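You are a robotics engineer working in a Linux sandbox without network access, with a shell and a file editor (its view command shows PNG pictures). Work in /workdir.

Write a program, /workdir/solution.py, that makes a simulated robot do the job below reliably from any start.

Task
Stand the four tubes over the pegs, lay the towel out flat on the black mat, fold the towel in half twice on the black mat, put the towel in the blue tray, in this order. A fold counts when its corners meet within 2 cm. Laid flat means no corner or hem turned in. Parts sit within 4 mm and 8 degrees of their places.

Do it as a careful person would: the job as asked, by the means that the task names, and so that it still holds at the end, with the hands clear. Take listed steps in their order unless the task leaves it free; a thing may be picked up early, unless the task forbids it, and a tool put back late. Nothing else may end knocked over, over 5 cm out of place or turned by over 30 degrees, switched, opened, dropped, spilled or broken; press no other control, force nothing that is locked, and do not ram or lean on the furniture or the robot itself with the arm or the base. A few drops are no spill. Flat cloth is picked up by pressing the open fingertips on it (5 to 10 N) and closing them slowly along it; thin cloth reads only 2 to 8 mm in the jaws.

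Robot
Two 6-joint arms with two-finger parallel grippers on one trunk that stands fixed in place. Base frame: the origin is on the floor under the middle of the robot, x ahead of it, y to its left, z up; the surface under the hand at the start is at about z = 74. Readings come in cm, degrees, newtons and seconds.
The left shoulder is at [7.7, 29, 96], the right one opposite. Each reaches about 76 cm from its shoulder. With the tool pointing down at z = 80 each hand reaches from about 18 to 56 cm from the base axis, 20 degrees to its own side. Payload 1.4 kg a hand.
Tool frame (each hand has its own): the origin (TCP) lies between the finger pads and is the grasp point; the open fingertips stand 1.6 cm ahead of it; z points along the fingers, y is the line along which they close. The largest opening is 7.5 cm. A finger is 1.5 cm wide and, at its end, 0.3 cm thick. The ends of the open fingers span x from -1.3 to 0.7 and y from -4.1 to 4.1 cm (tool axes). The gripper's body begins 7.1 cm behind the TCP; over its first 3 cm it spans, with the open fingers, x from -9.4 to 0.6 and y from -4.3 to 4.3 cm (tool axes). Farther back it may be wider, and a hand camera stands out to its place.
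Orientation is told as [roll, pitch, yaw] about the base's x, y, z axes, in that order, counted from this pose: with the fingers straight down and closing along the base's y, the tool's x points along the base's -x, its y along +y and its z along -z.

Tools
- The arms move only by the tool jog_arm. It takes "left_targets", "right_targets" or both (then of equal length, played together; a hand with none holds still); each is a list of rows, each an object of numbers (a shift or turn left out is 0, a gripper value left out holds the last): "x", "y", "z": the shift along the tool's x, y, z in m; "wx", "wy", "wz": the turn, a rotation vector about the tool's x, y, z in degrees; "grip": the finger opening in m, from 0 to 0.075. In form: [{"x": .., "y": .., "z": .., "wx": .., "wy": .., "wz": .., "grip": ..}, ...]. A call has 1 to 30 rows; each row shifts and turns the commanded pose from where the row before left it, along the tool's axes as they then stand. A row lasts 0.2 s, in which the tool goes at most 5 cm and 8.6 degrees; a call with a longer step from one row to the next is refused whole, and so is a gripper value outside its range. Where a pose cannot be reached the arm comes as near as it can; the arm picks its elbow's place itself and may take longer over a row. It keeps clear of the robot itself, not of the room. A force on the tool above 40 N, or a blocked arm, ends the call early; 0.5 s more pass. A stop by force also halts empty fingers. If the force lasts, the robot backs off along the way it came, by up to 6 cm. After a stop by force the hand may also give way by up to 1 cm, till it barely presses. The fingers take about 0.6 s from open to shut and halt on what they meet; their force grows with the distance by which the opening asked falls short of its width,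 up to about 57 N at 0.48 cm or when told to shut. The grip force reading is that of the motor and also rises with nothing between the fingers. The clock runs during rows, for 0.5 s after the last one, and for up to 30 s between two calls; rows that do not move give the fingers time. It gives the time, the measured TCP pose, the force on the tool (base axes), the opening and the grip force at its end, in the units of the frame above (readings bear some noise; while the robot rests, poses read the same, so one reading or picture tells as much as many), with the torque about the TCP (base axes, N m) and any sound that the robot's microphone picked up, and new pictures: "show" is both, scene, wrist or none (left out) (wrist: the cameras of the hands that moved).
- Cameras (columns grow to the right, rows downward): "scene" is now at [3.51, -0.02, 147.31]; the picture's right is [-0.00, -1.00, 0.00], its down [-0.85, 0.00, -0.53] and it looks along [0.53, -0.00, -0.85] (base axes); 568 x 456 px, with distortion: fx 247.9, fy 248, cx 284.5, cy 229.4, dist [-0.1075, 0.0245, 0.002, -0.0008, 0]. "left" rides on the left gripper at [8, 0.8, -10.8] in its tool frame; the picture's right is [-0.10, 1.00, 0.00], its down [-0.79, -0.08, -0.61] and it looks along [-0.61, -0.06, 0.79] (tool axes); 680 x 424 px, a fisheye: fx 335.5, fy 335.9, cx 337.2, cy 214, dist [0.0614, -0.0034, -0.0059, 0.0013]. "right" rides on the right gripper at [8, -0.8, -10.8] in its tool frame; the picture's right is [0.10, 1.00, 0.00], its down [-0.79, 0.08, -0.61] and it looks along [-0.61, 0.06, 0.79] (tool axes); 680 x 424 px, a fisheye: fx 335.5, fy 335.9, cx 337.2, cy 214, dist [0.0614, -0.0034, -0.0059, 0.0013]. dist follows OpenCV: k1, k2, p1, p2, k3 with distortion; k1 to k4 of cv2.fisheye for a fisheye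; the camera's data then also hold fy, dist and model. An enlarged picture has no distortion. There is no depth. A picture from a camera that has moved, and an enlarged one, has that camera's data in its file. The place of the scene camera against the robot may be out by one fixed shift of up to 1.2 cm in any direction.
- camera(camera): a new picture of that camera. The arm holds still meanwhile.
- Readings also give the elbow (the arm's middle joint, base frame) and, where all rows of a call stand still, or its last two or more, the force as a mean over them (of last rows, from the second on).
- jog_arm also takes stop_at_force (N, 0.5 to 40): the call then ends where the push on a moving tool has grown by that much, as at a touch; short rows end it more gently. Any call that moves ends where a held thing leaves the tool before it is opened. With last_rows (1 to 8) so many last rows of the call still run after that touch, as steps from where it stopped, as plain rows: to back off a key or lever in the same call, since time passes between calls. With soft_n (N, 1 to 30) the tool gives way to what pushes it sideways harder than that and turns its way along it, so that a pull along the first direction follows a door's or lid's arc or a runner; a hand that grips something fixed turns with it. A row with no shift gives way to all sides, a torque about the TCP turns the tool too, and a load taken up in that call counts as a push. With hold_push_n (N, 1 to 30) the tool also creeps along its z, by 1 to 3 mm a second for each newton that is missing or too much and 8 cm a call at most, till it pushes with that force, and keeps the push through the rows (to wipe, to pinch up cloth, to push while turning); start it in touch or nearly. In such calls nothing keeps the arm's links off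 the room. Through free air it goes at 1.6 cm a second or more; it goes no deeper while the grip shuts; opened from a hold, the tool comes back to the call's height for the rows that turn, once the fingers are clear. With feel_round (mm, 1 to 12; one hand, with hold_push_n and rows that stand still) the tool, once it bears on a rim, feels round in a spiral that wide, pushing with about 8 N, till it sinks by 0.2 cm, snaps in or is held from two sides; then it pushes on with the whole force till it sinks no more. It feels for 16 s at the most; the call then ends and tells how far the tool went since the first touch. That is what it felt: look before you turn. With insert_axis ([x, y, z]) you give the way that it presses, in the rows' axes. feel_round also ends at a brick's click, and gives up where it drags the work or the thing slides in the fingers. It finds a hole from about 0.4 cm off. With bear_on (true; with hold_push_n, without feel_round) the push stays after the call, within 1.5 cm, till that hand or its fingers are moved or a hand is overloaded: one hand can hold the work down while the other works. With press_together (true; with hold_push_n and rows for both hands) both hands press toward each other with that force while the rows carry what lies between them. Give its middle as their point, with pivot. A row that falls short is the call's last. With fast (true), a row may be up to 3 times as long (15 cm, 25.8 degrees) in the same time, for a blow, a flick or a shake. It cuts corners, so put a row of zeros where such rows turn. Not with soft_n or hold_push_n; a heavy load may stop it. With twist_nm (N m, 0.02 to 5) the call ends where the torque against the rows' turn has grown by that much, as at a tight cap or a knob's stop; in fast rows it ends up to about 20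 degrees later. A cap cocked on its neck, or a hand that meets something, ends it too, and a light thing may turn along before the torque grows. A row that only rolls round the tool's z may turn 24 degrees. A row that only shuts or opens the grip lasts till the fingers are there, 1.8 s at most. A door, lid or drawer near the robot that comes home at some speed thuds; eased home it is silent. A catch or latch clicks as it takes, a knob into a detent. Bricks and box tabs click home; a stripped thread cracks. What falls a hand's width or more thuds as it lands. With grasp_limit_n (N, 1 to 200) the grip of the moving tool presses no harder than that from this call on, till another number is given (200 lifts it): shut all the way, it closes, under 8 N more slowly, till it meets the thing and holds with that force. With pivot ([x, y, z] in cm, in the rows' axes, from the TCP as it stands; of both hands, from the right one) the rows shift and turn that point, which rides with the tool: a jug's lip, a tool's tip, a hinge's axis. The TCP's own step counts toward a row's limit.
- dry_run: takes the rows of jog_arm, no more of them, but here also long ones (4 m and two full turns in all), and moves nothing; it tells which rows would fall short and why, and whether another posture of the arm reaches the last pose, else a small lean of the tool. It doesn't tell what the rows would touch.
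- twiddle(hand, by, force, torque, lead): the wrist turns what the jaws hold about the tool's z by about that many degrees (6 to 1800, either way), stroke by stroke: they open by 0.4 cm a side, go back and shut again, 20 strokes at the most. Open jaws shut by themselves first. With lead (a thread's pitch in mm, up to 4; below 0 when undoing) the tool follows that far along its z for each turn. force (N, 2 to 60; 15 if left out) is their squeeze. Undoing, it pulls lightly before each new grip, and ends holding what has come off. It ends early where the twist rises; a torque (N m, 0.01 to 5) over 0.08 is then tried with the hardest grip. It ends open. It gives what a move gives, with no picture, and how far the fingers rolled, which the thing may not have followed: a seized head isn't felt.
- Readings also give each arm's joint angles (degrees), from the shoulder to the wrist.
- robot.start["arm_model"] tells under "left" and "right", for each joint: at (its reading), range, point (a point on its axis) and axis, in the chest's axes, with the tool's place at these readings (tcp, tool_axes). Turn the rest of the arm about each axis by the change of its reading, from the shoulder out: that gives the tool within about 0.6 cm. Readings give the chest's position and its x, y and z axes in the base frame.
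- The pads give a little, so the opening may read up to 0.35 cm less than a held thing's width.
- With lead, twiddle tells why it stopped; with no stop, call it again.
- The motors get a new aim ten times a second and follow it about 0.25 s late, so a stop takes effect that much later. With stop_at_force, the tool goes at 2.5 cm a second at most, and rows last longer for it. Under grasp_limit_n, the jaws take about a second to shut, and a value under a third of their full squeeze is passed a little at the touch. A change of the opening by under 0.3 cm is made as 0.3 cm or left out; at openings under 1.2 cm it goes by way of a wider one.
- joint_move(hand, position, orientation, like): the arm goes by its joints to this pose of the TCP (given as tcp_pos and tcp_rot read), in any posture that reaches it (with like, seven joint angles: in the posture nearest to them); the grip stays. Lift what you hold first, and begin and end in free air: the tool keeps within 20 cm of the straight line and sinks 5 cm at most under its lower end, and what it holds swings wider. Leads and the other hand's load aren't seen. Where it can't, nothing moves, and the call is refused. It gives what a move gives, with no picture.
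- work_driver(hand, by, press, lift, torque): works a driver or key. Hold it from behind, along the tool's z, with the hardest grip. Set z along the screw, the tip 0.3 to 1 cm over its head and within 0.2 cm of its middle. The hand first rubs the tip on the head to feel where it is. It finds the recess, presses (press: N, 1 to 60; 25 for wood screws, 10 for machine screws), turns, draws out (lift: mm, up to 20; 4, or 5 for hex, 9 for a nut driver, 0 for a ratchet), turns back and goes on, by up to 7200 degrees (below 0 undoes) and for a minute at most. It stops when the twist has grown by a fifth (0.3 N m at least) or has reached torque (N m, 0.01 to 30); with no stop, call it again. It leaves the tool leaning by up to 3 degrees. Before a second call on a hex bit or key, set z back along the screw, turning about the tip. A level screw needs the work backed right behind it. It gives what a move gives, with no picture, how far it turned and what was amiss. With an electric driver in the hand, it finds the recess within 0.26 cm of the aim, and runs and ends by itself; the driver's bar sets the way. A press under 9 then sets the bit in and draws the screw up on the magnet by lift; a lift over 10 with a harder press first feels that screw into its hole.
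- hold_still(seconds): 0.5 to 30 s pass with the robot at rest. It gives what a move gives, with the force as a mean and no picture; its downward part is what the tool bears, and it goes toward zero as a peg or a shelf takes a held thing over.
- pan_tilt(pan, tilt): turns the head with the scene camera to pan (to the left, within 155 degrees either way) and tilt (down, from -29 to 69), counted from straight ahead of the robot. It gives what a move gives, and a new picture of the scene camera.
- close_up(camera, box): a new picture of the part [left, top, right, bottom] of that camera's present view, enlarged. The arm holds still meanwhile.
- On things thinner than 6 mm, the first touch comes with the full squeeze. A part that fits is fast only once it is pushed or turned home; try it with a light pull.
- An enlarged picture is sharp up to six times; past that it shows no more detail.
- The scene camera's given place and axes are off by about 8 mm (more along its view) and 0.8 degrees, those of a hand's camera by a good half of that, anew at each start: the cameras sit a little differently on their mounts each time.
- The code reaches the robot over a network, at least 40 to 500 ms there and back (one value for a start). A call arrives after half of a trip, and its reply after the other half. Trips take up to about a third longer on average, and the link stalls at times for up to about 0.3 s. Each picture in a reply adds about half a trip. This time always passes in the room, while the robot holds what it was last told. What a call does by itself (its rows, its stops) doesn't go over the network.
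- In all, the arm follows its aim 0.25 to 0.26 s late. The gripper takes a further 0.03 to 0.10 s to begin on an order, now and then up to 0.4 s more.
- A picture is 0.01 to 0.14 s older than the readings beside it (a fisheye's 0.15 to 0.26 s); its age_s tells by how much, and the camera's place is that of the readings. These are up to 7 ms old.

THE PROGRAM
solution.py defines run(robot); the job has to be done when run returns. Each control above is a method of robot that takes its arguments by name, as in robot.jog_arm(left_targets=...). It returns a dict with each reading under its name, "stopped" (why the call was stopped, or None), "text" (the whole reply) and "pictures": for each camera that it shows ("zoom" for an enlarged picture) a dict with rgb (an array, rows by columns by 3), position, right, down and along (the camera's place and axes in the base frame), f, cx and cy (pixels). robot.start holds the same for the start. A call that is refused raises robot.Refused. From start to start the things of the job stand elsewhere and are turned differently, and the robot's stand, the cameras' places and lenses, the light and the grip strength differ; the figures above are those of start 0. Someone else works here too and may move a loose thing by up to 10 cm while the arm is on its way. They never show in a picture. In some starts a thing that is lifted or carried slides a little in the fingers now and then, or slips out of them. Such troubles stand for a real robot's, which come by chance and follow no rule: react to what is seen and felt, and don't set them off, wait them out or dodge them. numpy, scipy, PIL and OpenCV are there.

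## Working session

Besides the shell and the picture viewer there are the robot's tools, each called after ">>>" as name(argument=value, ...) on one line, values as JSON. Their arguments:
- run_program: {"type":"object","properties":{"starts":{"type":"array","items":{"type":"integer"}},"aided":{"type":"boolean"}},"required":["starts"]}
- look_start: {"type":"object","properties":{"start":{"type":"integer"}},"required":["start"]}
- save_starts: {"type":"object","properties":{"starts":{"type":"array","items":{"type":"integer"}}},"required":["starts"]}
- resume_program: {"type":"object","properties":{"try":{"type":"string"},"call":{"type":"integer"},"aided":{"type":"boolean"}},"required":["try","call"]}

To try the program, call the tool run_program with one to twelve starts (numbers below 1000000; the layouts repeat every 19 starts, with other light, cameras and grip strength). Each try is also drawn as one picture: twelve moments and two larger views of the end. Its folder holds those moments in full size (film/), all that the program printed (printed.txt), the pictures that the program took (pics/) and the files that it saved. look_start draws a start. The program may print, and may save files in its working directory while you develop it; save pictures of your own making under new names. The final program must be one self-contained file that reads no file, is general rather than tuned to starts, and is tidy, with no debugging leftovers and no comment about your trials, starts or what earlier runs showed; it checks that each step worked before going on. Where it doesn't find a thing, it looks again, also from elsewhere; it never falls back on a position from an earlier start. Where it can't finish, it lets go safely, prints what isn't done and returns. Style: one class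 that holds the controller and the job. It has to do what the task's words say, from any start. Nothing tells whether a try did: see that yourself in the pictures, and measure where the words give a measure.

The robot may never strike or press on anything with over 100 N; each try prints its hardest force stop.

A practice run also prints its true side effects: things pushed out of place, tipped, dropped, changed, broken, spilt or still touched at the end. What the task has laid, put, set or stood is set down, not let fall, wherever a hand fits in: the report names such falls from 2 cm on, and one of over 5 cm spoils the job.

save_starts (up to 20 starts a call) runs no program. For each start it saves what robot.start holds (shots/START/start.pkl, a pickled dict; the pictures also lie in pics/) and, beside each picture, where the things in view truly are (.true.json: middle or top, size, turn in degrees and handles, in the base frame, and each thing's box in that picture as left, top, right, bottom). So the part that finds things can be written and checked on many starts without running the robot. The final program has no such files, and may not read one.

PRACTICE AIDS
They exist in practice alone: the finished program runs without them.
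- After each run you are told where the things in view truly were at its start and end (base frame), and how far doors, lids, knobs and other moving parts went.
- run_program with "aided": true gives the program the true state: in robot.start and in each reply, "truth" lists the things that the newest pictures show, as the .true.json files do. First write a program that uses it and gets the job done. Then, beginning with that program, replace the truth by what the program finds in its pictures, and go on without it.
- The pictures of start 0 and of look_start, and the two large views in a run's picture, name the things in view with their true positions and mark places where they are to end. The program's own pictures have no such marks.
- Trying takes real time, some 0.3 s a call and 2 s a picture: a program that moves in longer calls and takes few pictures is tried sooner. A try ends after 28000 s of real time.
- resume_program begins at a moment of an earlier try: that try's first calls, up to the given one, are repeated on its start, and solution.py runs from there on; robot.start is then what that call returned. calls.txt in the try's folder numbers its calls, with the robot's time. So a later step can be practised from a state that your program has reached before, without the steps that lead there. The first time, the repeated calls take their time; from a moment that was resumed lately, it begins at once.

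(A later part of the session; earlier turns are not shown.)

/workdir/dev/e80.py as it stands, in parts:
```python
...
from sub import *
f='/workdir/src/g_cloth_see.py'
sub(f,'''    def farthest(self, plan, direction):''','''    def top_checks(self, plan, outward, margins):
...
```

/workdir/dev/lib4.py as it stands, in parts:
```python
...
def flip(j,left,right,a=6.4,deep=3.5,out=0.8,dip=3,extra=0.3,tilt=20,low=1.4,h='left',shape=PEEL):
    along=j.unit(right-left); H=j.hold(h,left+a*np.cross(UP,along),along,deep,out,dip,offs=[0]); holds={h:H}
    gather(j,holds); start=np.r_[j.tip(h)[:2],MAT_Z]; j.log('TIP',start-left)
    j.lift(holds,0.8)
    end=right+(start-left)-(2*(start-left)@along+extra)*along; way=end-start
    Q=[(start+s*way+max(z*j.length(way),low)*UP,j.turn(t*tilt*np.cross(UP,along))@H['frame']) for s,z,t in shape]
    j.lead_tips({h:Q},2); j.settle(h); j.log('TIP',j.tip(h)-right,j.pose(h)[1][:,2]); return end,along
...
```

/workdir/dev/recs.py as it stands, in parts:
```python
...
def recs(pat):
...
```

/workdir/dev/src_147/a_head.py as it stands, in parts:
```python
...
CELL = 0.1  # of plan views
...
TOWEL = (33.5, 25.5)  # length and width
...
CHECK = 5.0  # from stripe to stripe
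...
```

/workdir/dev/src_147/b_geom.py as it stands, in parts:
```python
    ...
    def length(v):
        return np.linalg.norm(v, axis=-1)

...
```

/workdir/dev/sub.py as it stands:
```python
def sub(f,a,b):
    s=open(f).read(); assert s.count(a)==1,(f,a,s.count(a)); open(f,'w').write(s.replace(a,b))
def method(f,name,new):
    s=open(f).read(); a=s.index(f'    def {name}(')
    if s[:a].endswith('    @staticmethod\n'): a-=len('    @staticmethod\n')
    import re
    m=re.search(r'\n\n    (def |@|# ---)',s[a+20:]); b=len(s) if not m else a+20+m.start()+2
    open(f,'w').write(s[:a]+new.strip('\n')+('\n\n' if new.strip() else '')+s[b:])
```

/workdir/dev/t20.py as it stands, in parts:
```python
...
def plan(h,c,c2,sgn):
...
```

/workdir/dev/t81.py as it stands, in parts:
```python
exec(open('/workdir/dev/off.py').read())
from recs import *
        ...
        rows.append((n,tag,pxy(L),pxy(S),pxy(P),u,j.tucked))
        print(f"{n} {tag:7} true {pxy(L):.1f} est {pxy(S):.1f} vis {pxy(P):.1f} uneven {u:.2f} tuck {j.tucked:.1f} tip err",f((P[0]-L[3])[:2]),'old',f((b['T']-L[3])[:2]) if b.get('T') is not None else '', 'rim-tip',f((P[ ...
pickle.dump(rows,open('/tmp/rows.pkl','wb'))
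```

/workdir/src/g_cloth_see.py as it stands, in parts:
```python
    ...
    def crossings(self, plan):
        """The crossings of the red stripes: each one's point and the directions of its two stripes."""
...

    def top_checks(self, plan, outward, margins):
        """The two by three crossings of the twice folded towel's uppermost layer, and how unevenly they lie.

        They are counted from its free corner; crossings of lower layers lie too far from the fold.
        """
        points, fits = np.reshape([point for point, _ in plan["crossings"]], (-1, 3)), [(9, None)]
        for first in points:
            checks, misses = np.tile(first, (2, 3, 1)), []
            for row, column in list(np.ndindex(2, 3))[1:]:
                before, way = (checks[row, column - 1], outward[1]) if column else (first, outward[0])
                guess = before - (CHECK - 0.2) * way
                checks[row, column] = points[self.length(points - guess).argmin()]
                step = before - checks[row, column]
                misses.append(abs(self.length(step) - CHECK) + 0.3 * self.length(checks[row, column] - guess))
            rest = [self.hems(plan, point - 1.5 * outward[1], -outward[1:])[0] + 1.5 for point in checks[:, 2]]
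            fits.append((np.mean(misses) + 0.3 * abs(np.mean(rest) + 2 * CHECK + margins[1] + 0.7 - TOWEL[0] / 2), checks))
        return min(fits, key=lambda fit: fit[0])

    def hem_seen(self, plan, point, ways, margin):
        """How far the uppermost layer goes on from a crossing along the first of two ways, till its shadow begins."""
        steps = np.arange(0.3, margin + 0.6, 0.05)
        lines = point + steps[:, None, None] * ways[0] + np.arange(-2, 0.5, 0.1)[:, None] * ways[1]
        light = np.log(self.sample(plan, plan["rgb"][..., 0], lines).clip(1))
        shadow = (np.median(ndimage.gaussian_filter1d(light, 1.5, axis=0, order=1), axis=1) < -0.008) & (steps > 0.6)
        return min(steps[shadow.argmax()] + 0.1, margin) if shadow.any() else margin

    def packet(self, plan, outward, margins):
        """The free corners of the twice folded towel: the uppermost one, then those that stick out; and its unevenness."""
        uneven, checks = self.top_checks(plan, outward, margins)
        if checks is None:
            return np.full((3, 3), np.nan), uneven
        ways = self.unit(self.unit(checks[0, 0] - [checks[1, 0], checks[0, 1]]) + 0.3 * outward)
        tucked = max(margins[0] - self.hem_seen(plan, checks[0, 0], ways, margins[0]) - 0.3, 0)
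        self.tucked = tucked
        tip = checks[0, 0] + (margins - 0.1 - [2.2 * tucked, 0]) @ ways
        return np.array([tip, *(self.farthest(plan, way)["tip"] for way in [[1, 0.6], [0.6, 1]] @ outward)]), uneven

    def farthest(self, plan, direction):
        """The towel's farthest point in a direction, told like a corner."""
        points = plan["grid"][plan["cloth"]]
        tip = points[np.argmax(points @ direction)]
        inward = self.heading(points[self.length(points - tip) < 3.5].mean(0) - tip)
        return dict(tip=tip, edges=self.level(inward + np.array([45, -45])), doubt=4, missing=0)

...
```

```bash
cd /workdir; cat > dev/e81.py <<'E'
import sys; sys.path.insert(0,'/workdir/dev')
from sub import *
f='/workdir/src/g_cloth_see.py'
method(f,'top_checks','''    def top_checks(self, plan, outward, margins):
        """How unevenly the two by three crossings of the twice folded towel's uppermost layer lie, and these crossings.

        They are counted from its free corner; crossings of lower layers lie too far from the folds.
        """
        points, fits = np.reshape([point for point, _ in plan["crossings"]], (-1, 3)), [(9, None)]
        for first in points:
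            checks, misses = np.tile(first, (2, 3, 1)), []
            for row, column in list(np.ndindex(2, 3))[1:]:
                before, way = (checks[row, column - 1], outward[1]) if column else (first, outward[0])
                guess = before - (CHECK - 0.2) * way
                checks[row, column] = point = points[self.length(points - guess).argmin()]
                misses.append(abs(self.length(point - before) - CHECK) + 0.3 * self.length(point - guess))
            folds = np.percentile(plan["grid"][plan["cloth"]] @ outward.T, 3, axis=0)
            size = checks.mean((0, 1)) @ outward.T - folds + [CHECK / 2, CHECK] + margins + 1
            fits.append((np.mean(misses) + 0.3 * self.length(size - np.flip(TOWEL) / 2), checks))
        return min(fits, key=lambda fit: fit[0])
''')
sub(f,'''        shadow = (np.median(ndimage.gaussian_filter1d(light, 1.5, axis=0, order=1), axis=1) < -0.008) & (steps > 0.6)
''','''        fall = -np.median(ndimage.gaussian_filter1d(light, 1.5, axis=0, order=1), axis=1)
        self.fall = fall[(steps > 0.6) & (steps < margin - 0.7)].max(initial=0)
        shadow = (fall > 0.012) & (steps > 0.6)
''')
sub(f,"(margins - 0.1 - [2.2 * tucked, 0])","(margins + [-0.05 - 2.2 * tucked, 0.25])")
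E
python3 dev/e81.py; sed -i 's/tuck {j.tucked:.1f}/tuck {j.tucked:.1f} {1000*j.fall:2.0f}/' dev/t81.py; python3 dev/t81.py '141*,147*' | sed 's/old ([^)]*)//'
```

```text
144.0 fold2   true 2.9 est 0.8 vis 0.8 uneven 0.48 tuck 0.0  7 tip err ( 0.0,-0.0)  rim-tip ( 0.1,-0.1) ( 0.5,-0.6) area 215
144.1 fold2   true 1.3 est 1.1 vis 0.7 uneven 0.44 tuck 0.0  7 tip err ( 0.1, 0.1)  rim-tip ( 0.0,-0.6) ( 0.1,-0.7) area 224
145.1 fold2   true 2.3 est 2.0 vis 2.0 uneven 0.73 tuck 0.0  1 tip err (-0.2,-0.1)  rim-tip (-0.7,-1.8) (-0.6,-1.9) area 222
146.0 fold2   true 2.3 est 2.0 vis 2.0 uneven 0.66 tuck 0.8 46 tip err (-0.6, 0.4)  rim-tip (-1.4,-1.3) (-1.0,-1.7) area 235
146.1 fold2   true 2.1 est 1.8 vis 1.8 uneven 0.66 tuck 0.2  7 tip err (-0.6, 0.4)  rim-tip (-1.2,-1.2) (-1.0,-1.4) area 233
148.0 fold2   true 2.8 est 2.0 vis 2.0 uneven 0.83 tuck 0.0  6 tip err (-0.2, 0.0)  rim-tip (-0.7,-1.8) (-0.6,-1.9) area 212
149.1 fold2   true 5.6 est 2.0 vis 2.0 uneven 0.56 tuck 0.0  1 tip err ( 0.5,-0.5)  rim-tip (-0.3,-1.9) (-0.2,-2.0) area 215
150.0 fold2   true 1.7 est 2.1 vis 1.5 uneven 0.62 tuck 0.0  3 tip err ( 0.2, 0.5)  rim-tip (-0.1,-1.4) ( 0.0,-1.5) area 221
151.0 fold2   true 2.5 est 2.6 vis 2.6 uneven 1.30 tuck 0.0  3 tip err (-0.6,-0.0)  rim-tip (-0.2,-2.5) (-0.1,-2.6) area 232
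151.1 fold2   true 1.3 est 1.7 vis 1.7 uneven 0.66 tuck 0.8 58 tip err ( 0.4,-0.4)  rim-tip (-1.7,-0.2) (-1.3,-0.8) area 212
152.0 fold2   true 1.0 est 1.2 vis 0.5 uneven 0.56 tuck 0.0  4 tip err ( 0.4,-0.2)  rim-tip (-0.1,-0.4) (-0.0,-0.5) area 211
153.0 fold2   true 2.0 est 1.9 vis 1.9 uneven 0.84 tuck 0.0  5 tip err (-0.4,-0.1)  rim-tip (-0.0,-1.8) ( 0.1,-1.9) area 216
153.1 fold2   true 2.8 est 4.7 vis 4.7 uneven 1.71 tuck 0.0  3 tip err ( 4.5,-0.8)  rim-tip (-4.3,-1.9) (-4.2,-2.0) area 217
154.1 fold2   true 3.3 est 3.4 vis 3.4 uneven 1.14 tuck 0.0 10 tip err (-0.1, 0.2)  rim-tip ( 0.7,-2.0) ( 1.5,-3.0) area 233
155.0 fold2   true 1.8 est 1.9 vis 1.9 uneven 0.76 tuck 0.0  9 tip err (-0.0, 0.1)  rim-tip (-1.2,-1.4) (-1.1,-1.5) area 214
156.0 fold2   true 7.7 est 6.2 vis 6.2 uneven 1.97 tuck 0.0  4 tip err ( 5.9,-1.1)  rim-tip (-2.3,-5.7) (-2.2,-5.8) area 251
156.0 fold21  true 7.8 est 6.0 vis 6.0 uneven 1.98 tuck 0.0  4 tip err ( 5.9,-1.3)  rim-tip (-2.2,-5.5) (-2.1,-5.6) area 251
156.0 pat     true 7.8 est 6.1 vis 6.1 uneven 1.97 tuck 0.0  4 tip err ( 6.1,-1.3)  rim-tip (-2.3,-5.5) (-2.2,-5.6) area 251
157.0 fold2   true 1.3 est 1.2 vis 1.2 uneven 0.54 tuck 0.0  4 tip err (-0.0,-0.2)  rim-tip ( 0.1,-1.1) ( 0.2,-1.2) area 219
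157.0 fold21  true 1.3 est 1.4 vis 0.8 uneven 0.43 tuck 0.0  6 tip err ( 0.0,-0.2)  rim-tip (-0.4,-0.6) (-0.3,-0.7) area 217
157.0 pat     true 1.2 est 1.4 vis 0.8 uneven 0.42 tuck 0.0  9 tip err ( 0.1,-0.2)  rim-tip (-0.4,-0.6) (-0.3,-0.7) area 218
157.0 tray    true 1.2 est 0.8 vis 0.8 uneven 0.54 tuck 0.0  3 tip err (-0.0, 0.4)  rim-tip (-0.2,-0.7) (-0.1,-0.8) area 219
158.0 fold2   true 1.1 est 1.2 vis 1.0 uneven 0.62 tuck 0.0  5 tip err ( 0.1, 0.0)  rim-tip (-0.1,-0.9) (-0.0,-1.0) area 218
158.0 pat     true 2.0 est 1.4 vis 1.4 uneven 0.70 tuck 0.0  6 tip err ( 0.5,-0.4)  rim-tip (-0.1,-1.3) (-0.0,-1.4) area 219
158.0 tray    true 1.0 est 1.2 vis 1.2 uneven 0.77 tuck 0.0  4 tip err ( 0.2, 0.4)  rim-tip (-0.1,-1.0) ( 0.1,-1.2) area 229
159.0 fold2   true 2.2 est 1.9 vis 1.9 uneven 0.68 tuck 0.9 25 tip err (-0.3,-0.0)  rim-tip (-1.0,-1.6) (-0.9,-1.7) area 219
159.0 fold21  true 2.4 est 2.3 vis 1.9 uneven 0.38 tuck 0.8 44 tip err (-0.3,-0.3)  rim-tip (-1.9,-0.2) (-1.8,-0.3) area 218
159.0 pat     true 2.4 est 1.9 vis 1.7 uneven 0.43 tuck 0.8 21 tip err (-0.7,-0.3)  rim-tip (-1.6,-0.3) (-1.5,-0.4) area 218
159.0 tray    true 2.1 est 1.8 vis 1.8 uneven 0.67 tuck 0.9 25 tip err (-0.4, 0.0)  rim-tip (-1.4,-1.2) (-1.3,-1.3) area 223
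159.0 tray2   true 1.4 est 1.6 vis 1.6 uneven 0.72 tuck 1.2 190 tip err ( 0.1, 0.1)  rim-tip (-1.2,-1.0) (-1.0,-1.2) area 216
160.0 fold2   true 1.8 est 2.1 vis 1.9 uneven 0.72 tuck 0.0  6 tip err ( 0.2,-0.4)  rim-tip (-0.9, 0.0) ( 0.4,-1.4) area 228
160.0 pat     true 1.8 est 2.0 vis 1.9 uneven 0.65 tuck 0.0  3 tip err ( 0.1,-0.3)  rim-tip (-0.9, 0.1) ( 0.4,-1.3) area 227
160.0 tray    true 5.1 est 4.4 vis 4.4 uneven 1.17 tuck 0.1  7 tip err (-0.1, 0.6)  rim-tip ( 2.4,-3.6) ( 2.5,-3.7) area 233
160.1 fold2   true 2.1 est 2.0 vis 2.0 uneven 0.84 tuck 0.0  2 tip err (-0.1,-0.1)  rim-tip (-0.0,-1.3) ( 0.6,-1.9) area 214
160.1 fold21  true 2.5 est 2.4 vis 2.4 uneven 0.88 tuck 0.0  3 tip err (-0.1,-0.3)  rim-tip ( 0.3,-1.5) ( 1.0,-2.2) area 215
160.1 fold22  true 3.4 est 3.3 vis 3.3 uneven 1.19 tuck 0.0  3 tip err (-0.1,-0.4)  rim-tip ( 1.5,-2.3) ( 1.8,-2.7) area 218
160.1 fold23  true 1.7 est 1.5 vis 1.4 uneven 0.59 tuck 0.0  5 tip err ( 0.1,-0.4)  rim-tip ( 0.1,-0.6) ( 0.6,-1.3) area 220
160.1 pat     true 2.2 est 1.9 vis 1.9 uneven 0.78 tuck 0.0  5 tip err ( 0.2,-0.4)  rim-tip ( 0.4,-1.2) ( 0.8,-1.8) area 221
160.1 tray    true 1.7 est 1.4 vis 1.4 uneven 0.63 tuck 0.0  3 tip err ( 0.2, 0.1)  rim-tip ( 0.3,-1.2) ( 0.4,-1.3) area 213
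160.1 tray2   true 1.6 est 1.4 vis 1.4 uneven 0.60 tuck 0.0  1 tip err ( 0.0, 0.2)  rim-tip ( 0.3,-1.2) ( 0.4,-1.3) area 213
161.0 fold2   true 2.4 est 1.3 vis 1.0 uneven 0.80 tuck 0.0  6 tip err (-0.1, 0.2)  rim-tip (-0.1,-0.9) ( 0.0,-1.0) area 240
161.0 fold21  true 2.4 est 1.6 vis 0.5 uneven 0.33 tuck 0.0  5 tip err (-0.1, 0.1)  rim-tip (-0.5,-0.1) (-0.4,-0.2) area 235
161.0 fold22  true 2.4 est 1.4 vis 0.7 uneven 0.42 tuck 0.0  5 tip err (-0.1, 0.1)  rim-tip (-0.1,-0.6) ( 0.0,-0.7) area 237
161.0 pat     true 2.4 est 1.3 vis 0.6 uneven 0.42 tuck 0.0  7 tip err (-0.1, 0.2)  rim-tip (-0.2,-0.5) (-0.1,-0.6) area 237
161.0 tray    true 2.3 est 2.1 vis 2.1 uneven 0.42 tuck 0.0  5 tip err (-0.1, 0.2)  rim-tip (-0.2,-0.1) ( 1.4,-1.5) area 246
162.0 fold2   true 1.6 est 1.3 vis 0.9 uneven 0.64 tuck 0.1  8 tip err (-0.1, 0.1)  rim-tip ( 0.1,-0.7) ( 0.2,-0.8) area 230
162.0 pat     true 1.6 est 1.3 vis 0.9 uneven 0.64 tuck 0.0  5 tip err (-0.2, 0.0)  rim-tip ( 0.3,-0.7) ( 0.4,-0.8) area 230
162.0 tray    true 1.8 est 0.4 vis 0.4 uneven 0.64 tuck 0.0 10 tip err (-0.3, 0.3)  rim-tip ( 0.2,-0.2) ( 0.3,-0.3) area 235
162.0 tray2   true 1.8 est 0.5 vis 0.5 uneven 0.57 tuck 0.0  9 tip err (-0.3, 0.4)  rim-tip ( 0.2,-0.2) ( 0.4,-0.4) area 236
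162.1 fold2   true 1.4 est 1.3 vis 1.3 uneven 0.56 tuck 0.0  5 tip err ( 0.2,-0.2)  rim-tip (-0.2, 0.2) ( 0.7,-0.7) area 220
162.1 fold21  true 1.0 est 1.0 vis 0.8 uneven 0.45 tuck 0.0  5 tip err ( 0.2,-0.3)  rim-tip (-0.1, 0.2) ( 0.5,-0.3) area 217
162.1 pat     true 1.5 est 1.3 vis 1.3 uneven 0.53 tuck 0.0  6 tip err ( 0.2,-0.2)  rim-tip (-0.2, 0.2) ( 0.7,-0.8) area 219
162.1 tray    true 1.9 est 1.8 vis 1.8 uneven 0.50 tuck 0.0  5 tip err ( 0.1, 0.0)  rim-tip ( 0.5,-0.7) ( 1.1,-1.4) area 226
162.1 tray2   true 0.9 est 0.8 vis 0.8 uneven 0.50 tuck 0.0  5 tip err ( 0.1, 0.1)  rim-tip ( 0.0, 0.5) ( 0.5,-0.1) area 216
163.1 fold2   true 3.2 est 5.0 vis 5.0 uneven 1.00 tuck 0.0  3 tip err (-0.4,-0.1)  rim-tip ( 1.5,-2.4) ( 3.3,-3.8) area 224
163.1 fold21  true 2.7 est 3.2 vis 3.2 uneven 0.98 tuck 0.0  9 tip err (-0.6,-3.6)  rim-tip ( 1.3, 1.9) ( 3.1, 0.6) area 217
163.1 fold22  true 3.1 est 3.4 vis 3.4 uneven 2.46 tuck 0.0  6 tip err ( 3.9,-2.4)  rim-tip (-3.3, 0.5) (-3.2, 0.4) area 213
163.1 fold23  true 3.7 est 3.0 vis 2.7 uneven 0.52 tuck 0.0  8 tip err (-0.2,-0.4)  rim-tip ( 0.6,-0.3) ( 2.2,-1.6) area 234
163.1 pat     true 3.7 est 3.3 vis 3.3 uneven 0.61 tuck 0.0  9 tip err (-0.3,-0.4)  rim-tip ( 0.1, 0.3) ( 2.4,-2.0) area 234
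163.1 tray    true 3.5 est 2.0 vis 2.0 uneven 0.51 tuck 0.0  4 tip err (-0.4, 0.5)  rim-tip (-0.0,-0.2) ( 1.2,-1.6) area 239
163.1 tray2   true 3.7 est 2.1 vis 2.1 uneven 0.42 tuck 0.0  4 tip err (-0.3, 0.5)  rim-tip (-0.0,-0.2) ( 1.5,-1.5) area 237
164.0 fold2   true 8.6 est 5.0 vis 5.0 uneven 1.76 tuck 0.0  7 tip err (-0.9,-3.4)  rim-tip (-0.7,-4.9) (-0.6,-5.0) area 197
164.0 pat     true 8.6 est 5.0 vis 5.0 uneven 1.74 tuck 0.0  7 tip err (-0.9,-3.5)  rim-tip (-0.8,-4.9) (-0.7,-5.0) area 197
164.0 tray    true 9.0 est 1.0 vis 1.0 uneven 0.72 tuck 0.0  3 tip err (-0.3,-8.0)  rim-tip (-0.7,-0.6) (-0.6,-0.7) area 213
165.0 fold2   true 2.0 est 1.3 vis 1.0 uneven 0.88 tuck 0.0  5 tip err (-0.4, 0.5)  rim-tip ( 0.7,-0.5) ( 0.8,-0.6) area 238
165.0 fold21  true 2.2 est 0.9 vis 0.6 uneven 0.67 tuck 0.0  5 tip err (-0.2, 0.1)  rim-tip ( 0.5,-0.1) ( 0.6,-0.2) area 236
165.0 pat     true 2.2 est 0.9 vis 0.4 uneven 0.64 tuck 0.0  8 tip err (-0.0, 0.1)  rim-tip ( 0.3,-0.1) ( 0.4,-0.2) area 237
165.0 tray    true 1.7 est 0.6 vis 0.6 uneven 0.64 tuck 0.0  5 tip err (-0.1, 0.5)  rim-tip (-0.2, 0.2) ( 0.2,-0.2) area 239
167.0 fold2   true 3.7 est 3.7 vis 3.7 uneven 1.31 tuck 0.0  3 tip err (-0.1, 0.2)  rim-tip ( 0.2,-3.6) ( 0.3,-3.7) area 229
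167.0 fold21  true 3.5 est 3.4 vis 3.4 uneven 1.46 tuck 0.0  5 tip err (-0.1, 0.0)  rim-tip ( 0.1,-3.3) ( 0.2,-3.4) area 227
167.0 fold22  true 2.9 est 3.1 vis 3.1 uneven 1.61 tuck 0.0  5 tip err (-0.4, 0.2)  rim-tip (-0.1,-3.0) (-0.0,-3.1) area 224
167.0 pat     true 3.0 est 3.0 vis 3.0 uneven 1.57 tuck 0.0  4 tip err (-0.3, 0.2)  rim-tip (-0.3,-2.9) (-0.2,-3.0) area 226
167.0 tray    true 3.3 est 3.5 vis 3.5 uneven 1.04 tuck 0.0  5 tip err (-0.2, 0.2)  rim-tip ( 0.9,-3.2) ( 1.0,-3.3) area 239
167.0 tray2   true 2.3 est 2.5 vis 2.5 uneven 1.18 tuck 0.0  2 tip err (-0.2, 0.2)  rim-tip ( 0.6,-0.9) ( 1.5,-1.9) area 235
```

```bash
cd /workdir; cat > dev/e82.py <<'E'
import sys; sys.path.insert(0,'/workdir/dev')
from sub import *
f='/workdir/src/g_cloth_see.py'
sub(f,'''        return np.array([tip, *(self.farthest(plan, way)["tip"] for way in [[1, 0.6], [0.6, 1]] @ outward)]), uneven
''','''        filled = np.where(plan["cloth"], ndimage.gaussian_filter(plan["cloth"].astype(float), 0.5 / CELL), 1)
        pointed = plan["grid"][(filled == ndimage.minimum_filter(filled, 9)) & (filled < THR)]
        self.fills = filled[(filled == ndimage.minimum_filter(filled, 9)) & (filled < THR)][self.length(pointed - tip) < 5]
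        return np.array([tip, self.farthest(plan, outward.sum(0))["tip"], *pointed[self.length(pointed - tip) < 5]]), uneven
''')
sub(f,"fall > 0.012","fall > 0.014")
E
python3 dev/e82.py; python3 - <<'E'
s=open('/workdir/dev/t81.py').read()
s=s.replace("rows=[]","rows=[]; THR=0.47").replace("'rim-tip',f((P[1]-P[0])[:2]),f((P[2]-P[0])[:2]),","'rim-tip',f((P[1]-P[0])[:2]),*[f((p-P[0])[:2])+f'{q:.2f}' for p,q in zip(P[2:],j.fills)],").replace("'old',f((b['T']-L[3])[:2]) if b.get('T') is not None else '', ","")
open('/workdir/dev/t81.py','w').write(s)
E
python3 dev/t81.py '141*,147*' | sed 's/uneven/u/; s/tuck.*tip err//' | grep -v "pat "
```

```text
144.0 fold2   true 2.9 est 1.3 vis 1.3 u 0.48  ( 0.0,-0.0) rim-tip ( 0.4,-0.5) ( 0.1,-0.1)0.39 ( 0.5,-0.6)0.41 ( 1.0,-0.8)0.44 area 215
144.1 fold2   true 1.3 est 1.0 vis 0.6 u 0.44  ( 0.1, 0.1) rim-tip ( 0.0,-0.6) ( 0.0,-0.6)0.36 area 224
145.1 fold2   true 2.3 est 4.6 vis 4.6 u 0.73  (-0.2,-0.1) rim-tip (-0.7,-1.8) (-0.7,-1.8)0.33 (-0.6,-0.3)0.42 (-0.6, 1.6)0.26 (-0.5, 2.8)0.44 area 222
146.0 fold2   true 2.3 est 2.0 vis 2.0 u 0.66  (-0.6, 0.4) rim-tip (-1.4,-1.3) (-1.0,-1.7)0.40 area 235
146.1 fold2   true 2.1 est 1.8 vis 1.8 u 0.66  (-0.6, 0.4) rim-tip (-1.2,-1.2) (-1.0,-1.4)0.40 area 233
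148.0 fold2   true 2.8 est 6.9 vis 6.9 u 0.83  (-0.2, 0.0) rim-tip (-0.7,-1.8) (-0.8, 1.0)0.47 (-0.7, 3.3)0.39 (-0.6,-1.9)0.28 (-0.6, 4.0)0.40 ( 0.9,-2.7)0.37 area 212
149.1 fold2   true 5.6 est 2.0 vis 2.0 u 0.56  ( 0.5,-0.5) rim-tip (-0.3,-1.9) (-0.4,-0.2)0.40 (-0.2,-2.0)0.26 area 215
150.0 fold2   true 1.7 est 2.1 vis 1.5 u 0.62  ( 0.2, 0.5) rim-tip (-0.1,-1.4) ( 0.0,-1.5)0.34 area 221
151.0 fold2   true 2.5 est 4.5 vis 4.5 u 1.30  (-0.6,-0.0) rim-tip (-0.2,-2.5) (-0.2,-2.5)0.33 (-0.2, 0.9)0.38 (-0.1,-2.6)0.33 ( 2.6,-2.6)0.46 area 232
151.1 fold2   true 1.3 est 1.7 vis 1.7 u 0.66  ( 0.4,-0.4) rim-tip (-1.4,-0.7) (-1.7,-0.2)0.39 (-1.3,-0.8)0.36 area 212
152.0 fold2   true 1.0 est 1.2 vis 0.5 u 0.56  ( 0.4,-0.2) rim-tip (-0.1,-0.4) (-0.0,-0.5)0.26 area 211
153.0 fold2   true 2.0 est 1.8 vis 1.8 u 0.84  (-0.4,-0.1) rim-tip (-0.0,-1.8) (-0.0,-1.8)0.27 area 216
153.1 fold2   true 2.8 est 4.7 vis 4.7 u 1.71  ( 4.5,-0.8) rim-tip (-4.3,-1.9) (-4.6, 0.9)0.43 (-4.4,-0.4)0.45 (-4.2,-2.0)0.29 area 217
154.1 fold2   true 3.3 est 3.4 vis 3.4 u 1.14  (-0.1, 0.2) rim-tip ( 1.4,-2.9) ( 0.0,-0.1)0.45 ( 0.3,-1.0)0.46 ( 0.7,-2.0)0.40 ( 1.5,-3.0)0.31 area 233
155.0 fold2   true 1.8 est 1.9 vis 1.9 u 0.76  (-0.0, 0.1) rim-tip (-1.2,-1.4) (-1.1,-1.5)0.34 area 214
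156.0 fold2   true 7.7 est 6.1 vis 6.1 u 1.97  ( 5.9,-1.1) rim-tip (-2.3,-5.7) (-3.3,-1.9)0.46 area 251
156.0 fold21  true 7.8 est 5.9 vis 5.9 u 1.98  ( 5.9,-1.3) rim-tip (-2.2,-5.5) area 251
157.0 fold2   true 1.3 est 1.4 vis 1.4 u 0.54  (-0.0,-0.2) rim-tip ( 0.1,-1.1) (-0.4, 0.1)0.38 ( 0.2,-1.2)0.28 area 219
157.0 fold21  true 1.3 est 1.4 vis 1.3 u 0.43  ( 0.0,-0.2) rim-tip (-0.4,-0.6) (-0.8, 0.5)0.37 (-0.3,-0.7)0.26 area 217
157.0 tray    true 1.2 est 1.2 vis 1.2 u 0.54  (-0.0, 0.4) rim-tip (-0.2,-0.7) (-0.6, 0.3)0.43 (-0.1,-0.8)0.33 area 219
158.0 fold2   true 1.1 est 2.4 vis 2.4 u 0.62  ( 0.1, 0.0) rim-tip (-0.1,-0.9) (-0.0,-1.0)0.28 (-0.0, 1.4)0.46 area 218
158.0 tray    true 1.0 est 5.1 vis 5.1 u 0.77  ( 0.2, 0.4) rim-tip ( 0.0,-1.1) (-0.6, 3.9)0.47 (-0.3,-0.2)0.45 ( 0.1,-1.2)0.33 area 229
159.0 fold2   true 2.2 est 2.4 vis 2.4 u 0.68  (-0.3,-0.0) rim-tip (-1.0,-1.6) (-1.6, 0.6)0.47 (-0.9,-1.7)0.33 area 219
159.0 fold21  true 2.4 est 4.9 vis 4.7 u 0.38  (-0.3,-0.3) rim-tip (-1.9,-0.2) (-1.8,-0.3)0.33 ( 1.1,-0.0)0.45 ( 2.8, 0.1)0.47 area 218
159.0 tray    true 2.1 est 3.5 vis 3.5 u 0.67  (-0.5, 0.0) rim-tip (-1.3,-1.2) (-1.8, 2.3)0.47 (-1.3,-1.2)0.31 area 223
159.0 tray2   true 1.4 est 1.5 vis 1.5 u 0.72  ( 0.0, 0.2) rim-tip (-1.1,-1.0) (-1.1,-1.0)0.32 (-1.0, 0.2)0.45 area 216
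160.0 fold2   true 1.8 est 4.6 vis 4.6 u 0.72  ( 0.2,-0.4) rim-tip ( 0.3,-1.3) (-0.9, 0.0)0.28 (-0.8, 3.0)0.47 ( 0.4,-1.4)0.35 area 228
160.0 tray    true 5.1 est 7.4 vis 7.4 u 1.17  (-0.2, 0.6) rim-tip ( 2.6,-3.7) ( 0.1, 3.3)0.47 ( 0.2, 1.8)0.46 ( 0.5,-0.2)0.32 ( 2.6,-3.7)0.29 area 233
160.1 fold2   true 2.1 est 2.0 vis 2.0 u 0.84  (-0.1,-0.1) rim-tip (-0.0,-1.3) (-0.0,-1.3)0.34 ( 0.6,-1.9)0.42 area 214
160.1 fold21  true 2.5 est 2.4 vis 2.4 u 0.88  (-0.1,-0.3) rim-tip ( 0.3,-1.5) ( 0.3,-1.5)0.36 ( 0.3, 0.0)0.46 ( 1.0,-2.2)0.43 area 215
160.1 fold22  true 3.4 est 3.3 vis 3.3 u 1.19  (-0.1,-0.4) rim-tip ( 1.7,-2.6) ( 0.4, 0.3)0.33 ( 1.8,-2.7)0.39 area 218
160.1 fold23  true 1.7 est 1.5 vis 1.4 u 0.59  ( 0.1,-0.4) rim-tip ( 0.4,-1.1) ( 0.1,-0.6)0.39 ( 0.6,-1.3)0.41 area 220
160.1 tray    true 1.7 est 2.2 vis 2.2 u 0.63  ( 0.2, 0.1) rim-tip ( 0.4,-1.3) (-0.1, 0.8)0.45 ( 0.4,-1.3)0.31 area 213
160.1 tray2   true 1.6 est 1.4 vis 1.4 u 0.60  ( 0.0, 0.2) rim-tip ( 0.4,-1.3) ( 0.4,-1.3)0.28 area 213
161.0 fold2   true 2.4 est 2.6 vis 2.6 u 0.80  (-0.1, 0.2) rim-tip (-0.1,-0.9) ( 0.0,-1.0)0.31 ( 1.7,-2.0)0.29 area 240
161.0 fold21  true 2.4 est 2.4 vis 1.5 u 0.33  (-0.1, 0.1) rim-tip (-0.5,-0.1) (-0.4,-0.2)0.32 ( 0.9,-0.7)0.37 area 235
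161.0 fold22  true 2.4 est 2.4 vis 2.2 u 0.42  (-0.1, 0.1) rim-tip (-0.1,-0.6) ( 0.0,-0.7)0.32 ( 1.5,-1.5)0.33 area 237
161.0 tray    true 2.3 est 2.0 vis 2.0 u 0.42  (-0.1, 0.2) rim-tip (-0.1,-0.2) (-0.1,-0.2)0.31 ( 1.4,-1.5)0.34 area 246
162.0 fold2   true 1.6 est 2.0 vis 2.0 u 0.64  (-0.1, 0.1) rim-tip ( 0.1,-0.7) (-0.0, 1.3)0.45 ( 0.1,-0.7)0.32 area 230
162.0 tray    true 1.8 est 2.5 vis 2.5 u 0.64  (-0.3, 0.3) rim-tip ( 0.2,-0.2) ( 0.1, 2.3)0.46 ( 0.2,-0.2)0.32 area 235
162.0 tray2   true 1.8 est 0.5 vis 0.5 u 0.57  (-0.3, 0.4) rim-tip ( 0.2,-0.2) ( 0.4,-0.4)0.35 area 236
162.1 fold2   true 1.4 est 3.5 vis 3.5 u 0.56  ( 0.2,-0.2) rim-tip (-0.2, 0.2) (-0.2, 0.2)0.37 ( 0.7,-0.7)0.33 ( 3.2,-0.5)0.44 area 220
162.1 fold21  true 1.0 est 1.4 vis 1.4 u 0.45  ( 0.2,-0.3) rim-tip (-0.1, 0.2) (-0.2, 0.9)0.45 (-0.1, 0.2)0.39 ( 0.5,-0.3)0.38 area 217
162.1 tray    true 1.9 est 2.2 vis 2.2 u 0.50  ( 0.1, 0.0) rim-tip ( 1.1,-1.4) (-0.1, 0.4)0.42 ( 0.5,-0.7)0.45 ( 1.1,-1.4)0.35 area 226
162.1 tray2   true 0.9 est 0.5 vis 0.5 u 0.50  ( 0.1, 0.1) rim-tip ( 0.5,-0.1) ( 0.5,-0.1)0.39 area 216
163.1 fold2   true 3.2 est 6.0 vis 6.0 u 1.00  (-0.4,-0.1) rim-tip ( 1.5,-2.4) ( 0.2,-0.1)0.26 ( 0.9, 3.6)0.42 ( 1.5,-2.4)0.42 area 224
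163.1 fold21  true 2.7 est 3.4 vis 3.4 u 0.98  (-0.6,-3.6) rim-tip ( 1.5, 1.7) ( 0.9, 3.2)0.35 ( 1.3, 1.9)0.36 ( 3.1, 0.6)0.39 area 217
163.1 fold22  true 3.1 est 6.8 vis 6.8 u 2.46  ( 3.9,-2.4) rim-tip (-3.3, 0.5) (-3.6, 1.4)0.41 (-3.5, 2.1)0.43 (-3.2, 0.4)0.37 ( 0.2,-0.5)0.39 ( 2.6,-0.9)0.43 area 213
163.1 fold23  true 3.7 est 8.0 vis 8.0 u 0.52  (-0.2,-0.4) rim-tip ( 0.6,-0.3) ( 0.2, 0.4)0.33 ( 0.4, 4.8)0.46 ( 0.7,-0.4)0.36 ( 2.2,-1.6)0.40 ( 4.0,-2.4)0.40 area 234
163.1 tray    true 3.5 est 3.3 vis 3.3 u 0.51  (-0.4, 0.5) rim-tip ( 1.2,-1.6) (-0.0,-0.2)0.32 ( 1.2,-1.6)0.36 ( 2.5,-2.1)0.40 area 239
163.1 tray2   true 3.7 est 2.1 vis 2.1 u 0.42  (-0.3, 0.5) rim-tip ( 0.1,-0.3) (-0.0,-0.2)0.32 ( 1.5,-1.5)0.33 area 237
164.0 fold2   true 8.6 est 7.0 vis 7.0 u 1.76  (-0.9,-3.4) rim-tip (-0.7,-4.9) (-1.1,-1.6)0.31 (-1.0,-0.4)0.30 (-0.5,-2.2)0.47 (-0.4, 2.1)0.23 area 197
164.0 tray    true 9.0 est 5.1 vis 5.1 u 0.72  (-0.3,-8.0) rim-tip (-0.7,-0.6) (-0.9, 2.3)0.41 (-0.8, 4.5)0.43 (-0.7,-0.6)0.30 area 213
165.0 fold2   true 2.0 est 3.9 vis 3.9 u 0.88  (-0.4, 0.5) rim-tip ( 0.7,-0.5) (-0.3, 1.9)0.39 ( 0.6, 0.3)0.46 ( 0.7,-0.5)0.34 ( 2.0,-1.2)0.39 area 238
165.0 fold21  true 2.2 est 3.9 vis 3.9 u 0.67  (-0.2, 0.1) rim-tip ( 0.5,-0.1) (-1.0, 2.6)0.40 ( 0.2, 0.8)0.41 ( 0.6,-0.2)0.37 ( 1.4,-0.5)0.43 area 236
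165.0 tray    true 1.7 est 2.8 vis 2.8 u 0.64  (-0.1, 0.5) rim-tip (-0.2, 0.2) (-0.6, 1.3)0.47 ( 0.2,-0.2)0.41 ( 1.6,-0.5)0.47 area 239
167.0 fold2   true 3.7 est 3.6 vis 3.6 u 1.31  (-0.1, 0.2) rim-tip ( 0.2,-3.6) (-0.5,-1.0)0.28 (-0.4,-0.4)0.36 ( 0.2,-3.6)0.28 area 229
167.0 fold21  true 3.5 est 3.3 vis 3.3 u 1.46  (-0.1, 0.0) rim-tip ( 0.1,-3.3) ( 0.1,-3.3)0.22 area 227
167.0 fold22  true 2.9 est 7.6 vis 7.6 u 1.61  (-0.4, 0.2) rim-tip (-0.1,-3.0) (-0.7, 4.6)0.42 (-0.1,-3.0)0.18 area 224
167.0 tray    true 3.3 est 3.5 vis 3.5 u 1.04  (-0.2, 0.2) rim-tip ( 1.0,-3.3) ( 1.0,-3.3)0.25 area 239
167.0 tray2   true 2.3 est 5.5 vis 5.5 u 1.18  (-0.2, 0.2) rim-tip ( 1.5,-1.9) (-0.4, 0.9)0.47 ( 0.6,-0.9)0.32 ( 1.5,-1.9)0.34 ( 4.3,-2.0)0.43 area 235
```

```bash
cd /workdir; sed -i 's/(filled < THR)\]$/(filled < 0.385)]/; /self.fills = /d; /self.tucked = /d; /self.fall = /d' src/g_cloth_see.py; cat > dev/t83.py <<'E'
import sys; sys.path.insert(0,'/workdir/dev')
from recs import *
E=[]
for pat in ('141*','147*'):
  for n,d in recs(pat):
    if 'fold1' not in d: continue
    b=[d[t] for t in ('fold1','fold11','fold12') if t in d][-1]; L=b['L']; near=d['base']['near']
    e=[(L[2]-b['TL'])[:2],(L[1]-b['TR'])[:2],(L[3]-near[0])[:2],(L[0]-near[1])[:2]]
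    if 'fold2' in d: K=d['fold2']['L']; e+=[(K[1]-b['TR'])[:2],(K[0]-near[1])[:2]]; E.append(e)
    print(n,*[f(x) for x in e],d['flat']['missing'])
print(np.median(E,0).round(2).tolist(), np.std(E,0).round(2).tolist())
E
python3 dev/t83.py
```

```text
144.0 ( 0.1,-0.6) (-0.3, 0.2) (-0.1, 0.4) ( 0.0, 0.0) (-0.2,-0.6) ( 0.0, 0.0) [-0.21  0.41  0.21 -0.21]
144.1 ( 0.3,-0.5) ( 0.2, 0.1) (-0.3, 0.6) ( 0.0, 0.3) (-0.3,-0.1) (-0.4, 0.3) [0.03 0.19 0.52 0.13]
145.1 ( 0.1,-0.2) (-0.5,-0.3) (-0.2, 0.2) (-0.4, 0.4) (-0.3,-0.6) (-0.4, 0.3) [ 0.75  0.45  0.67 -0.47]
146.0 ( 0.3, 0.1) ( 0.2,-0.1) (-0.1, 0.7) (-0.1, 0.4) ( 0.0,-0.3) (-0.1, 0.4) [0.52 0.44 0.14 0.23]
146.1 (-0.1,-0.1) ( 0.4, 0.2) (-0.1, 0.3) ( 0.0, 0.1) (-0.4, 0.0) ( 0.0, 0.1) [0.74 0.07 0.45 0.34]
148.0 ( 0.1, 0.0) ( 0.3,-0.7) (-0.3,-0.2) ( 0.2,-0.3) (-0.7,-1.0) ( 0.2,-0.3) [ 0.22  0.35  0.42 -0.25]
149.0 (-0.3,-0.1) (19.9, 8.6) (-0.0,-0.2) ( 0.9, 0.3) [0.17 0.7  0.44 0.5 ]
149.1 ( 0.7,-0.0) (-0.4,-0.4) (-0.2, 0.1) ( 0.1,-0.1) (-0.4,-0.9) ( 0.0,-0.1) [-0.07  0.56 -0.11 -0.27]
150.0 (-0.3,-0.2) ( 0.1,-0.2) (-0.8, 0.2) (-0.3,-0.1) (-0.3,-0.3) (-0.3,-0.2) [-0.18  0.49  0.48 -0.14]
151.0 (-0.2,-0.3) ( 0.9, 0.0) ( 0.1,-0.4) ( 0.1,-0.5) ( 0.4,-0.4) ( 0.1,-0.5) [ 0.51 -0.19  0.3   0.52]
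151.1 ( 0.4,-0.2) (-0.5, 0.2) (-0.3, 0.0) (-0.2, 0.5) (-0.2,-0.5) (-0.2, 0.5) [ 0.32  0.37  0.44 -0.28]
152.0 ( 0.5,-1.0) ( 0.4,-0.8) (-0.3, 0.1) ( 0.4,-0.0) (-0.4,-1.0) (-0.2,-0.0) [ 0.22  0.79  0.6  -0.15]
153.0 ( 0.5, 0.1) ( 0.0,-0.2) ( 0.1, 0.1) (-0.1, 0.4) (-0.5,-0.2) (-0.1, 0.3) [ 0.28  0.41 -0.09  0.36]
153.1 ( 0.9,-0.2) (-0.1,-0.2) (-0.1, 0.2) ( 0.1, 0.0) (-0.2,-0.3) ( 0.0,-0.1) [ 0.64  0.58  0.2  -0.3 ]
154.1 ( 0.2,-0.5) (-0.5,-0.4) ( 0.0, 0.2) (-0.0, 0.2) (-0.2,-0.8) (-0.2, 0.1) [ 0.53  0.34  0.57 -0.43]
155.0 ( 0.3,-0.2) (-0.1,-0.4) (-0.3, 0.2) ( 0.0, 0.1) (-0.3,-0.8) (-0.2, 0.1) [ 0.64  0.36  0.68 -0.19]
156.0 ( 0.2, 0.0) ( 0.0,-0.0) (-0.3, 0.2) ( 0.8, 1.2) (-0.1,-0.1) ( 0.8, 1.2) [0.32 0.88 0.51 0.19]
157.0 (-0.1,-0.3) (-0.2,-0.2) ( 0.1, 0.1) (-0.0, 0.4) (-0.4,-0.2) (-0.1, 0.3) [ 0.99  0.35  0.3  -0.27]
158.0 ( 0.5,-0.1) (-0.4,-0.3) (-0.0, 0.2) (-0.4, 0.2) (-0.2,-0.5) (-0.4, 0.1) [ 0.24  0.35  0.61 -0.43]
159.0 ( 0.0,-0.1) ( 0.1,-0.3) ( 0.0, 0.1) (-0.0,-0.0) (-0.4,-0.7) (-0.0,-0.1) [ 0.33  0.46 -0.15 -0.18]
160.0 ( 0.4,-0.2) (-0.3,-0.1) (-0.0,-0.1) ( 0.2,-0.1) (-0.5,-0.2) ( 0.2,-0.1) [ 0.22  0.55  0.63 -0.38]
160.1 ( 0.4,-0.3) (-0.2,-0.2) (-0.2, 0.1) (-0.3, 0.4) (-0.5,-0.1) (-0.4, 0.3) [-0.2   0.24  0.18 -0.19]
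161.0 (-0.1, 0.1) ( 0.1, 0.1) (-0.3, 0.3) ( 0.1, 0.3) ( 0.3,-0.6) (-0.0, 0.2) [ 0.4   0.55 -0.2  -0.12]
162.0 ( 0.1, 0.0) (-0.3, 0.2) ( 0.1, 0.4) ( 0.0, 0.3) (-0.1,-0.2) (-0.1, 0.3) [ 0.24  0.46  0.05 -0.18]
162.1 ( 0.6, 0.2) (-0.4,-0.1) (-0.2, 0.2) (-0.1, 0.2) (-0.4,-0.5) (-0.2, 0.2) [ 0.36  0.38  0.67 -0.16]
163.1 ( 1.0,-1.8) (-0.1, 0.2) (-0.1, 0.4) (-0.2, 0.7) (-0.2, 0.0) (-0.3, 0.6) [-0.29  0.43  0.82 -0.04]
164.0 ( 0.5,-0.0) (-0.0,-0.4) (-0.1,-0.1) ( 0.2, 0.2) (-0.3,-0.6) (-0.0, 0.1) [ 0.88  0.46  0.3  -0.17]
165.0 ( 0.2,-0.3) (-0.1,-0.2) ( 0.1, 0.6) ( 0.0, 0.2) (-0.3,-0.4) ( 0.0, 0.2) [0.11 0.44 0.6  0.04]
167.0 (-0.4, 0.2) ( 0.2, 0.1) (-0.2, 0.2) (-0.1,-0.0) (-0.0,-0.1) (-0.2,-0.0) [-0.11  0.37 -0.26 -0.03]
[[0.24, -0.16], [-0.05, -0.17], [-0.14, 0.2], [0.01, 0.2], [-0.29, -0.42], [-0.1, 0.14]] [[0.33, 0.39], [0.32, 0.26], [0.2, 0.23], [0.23, 0.32], [0.23, 0.29], [0.24, 0.32]]
```

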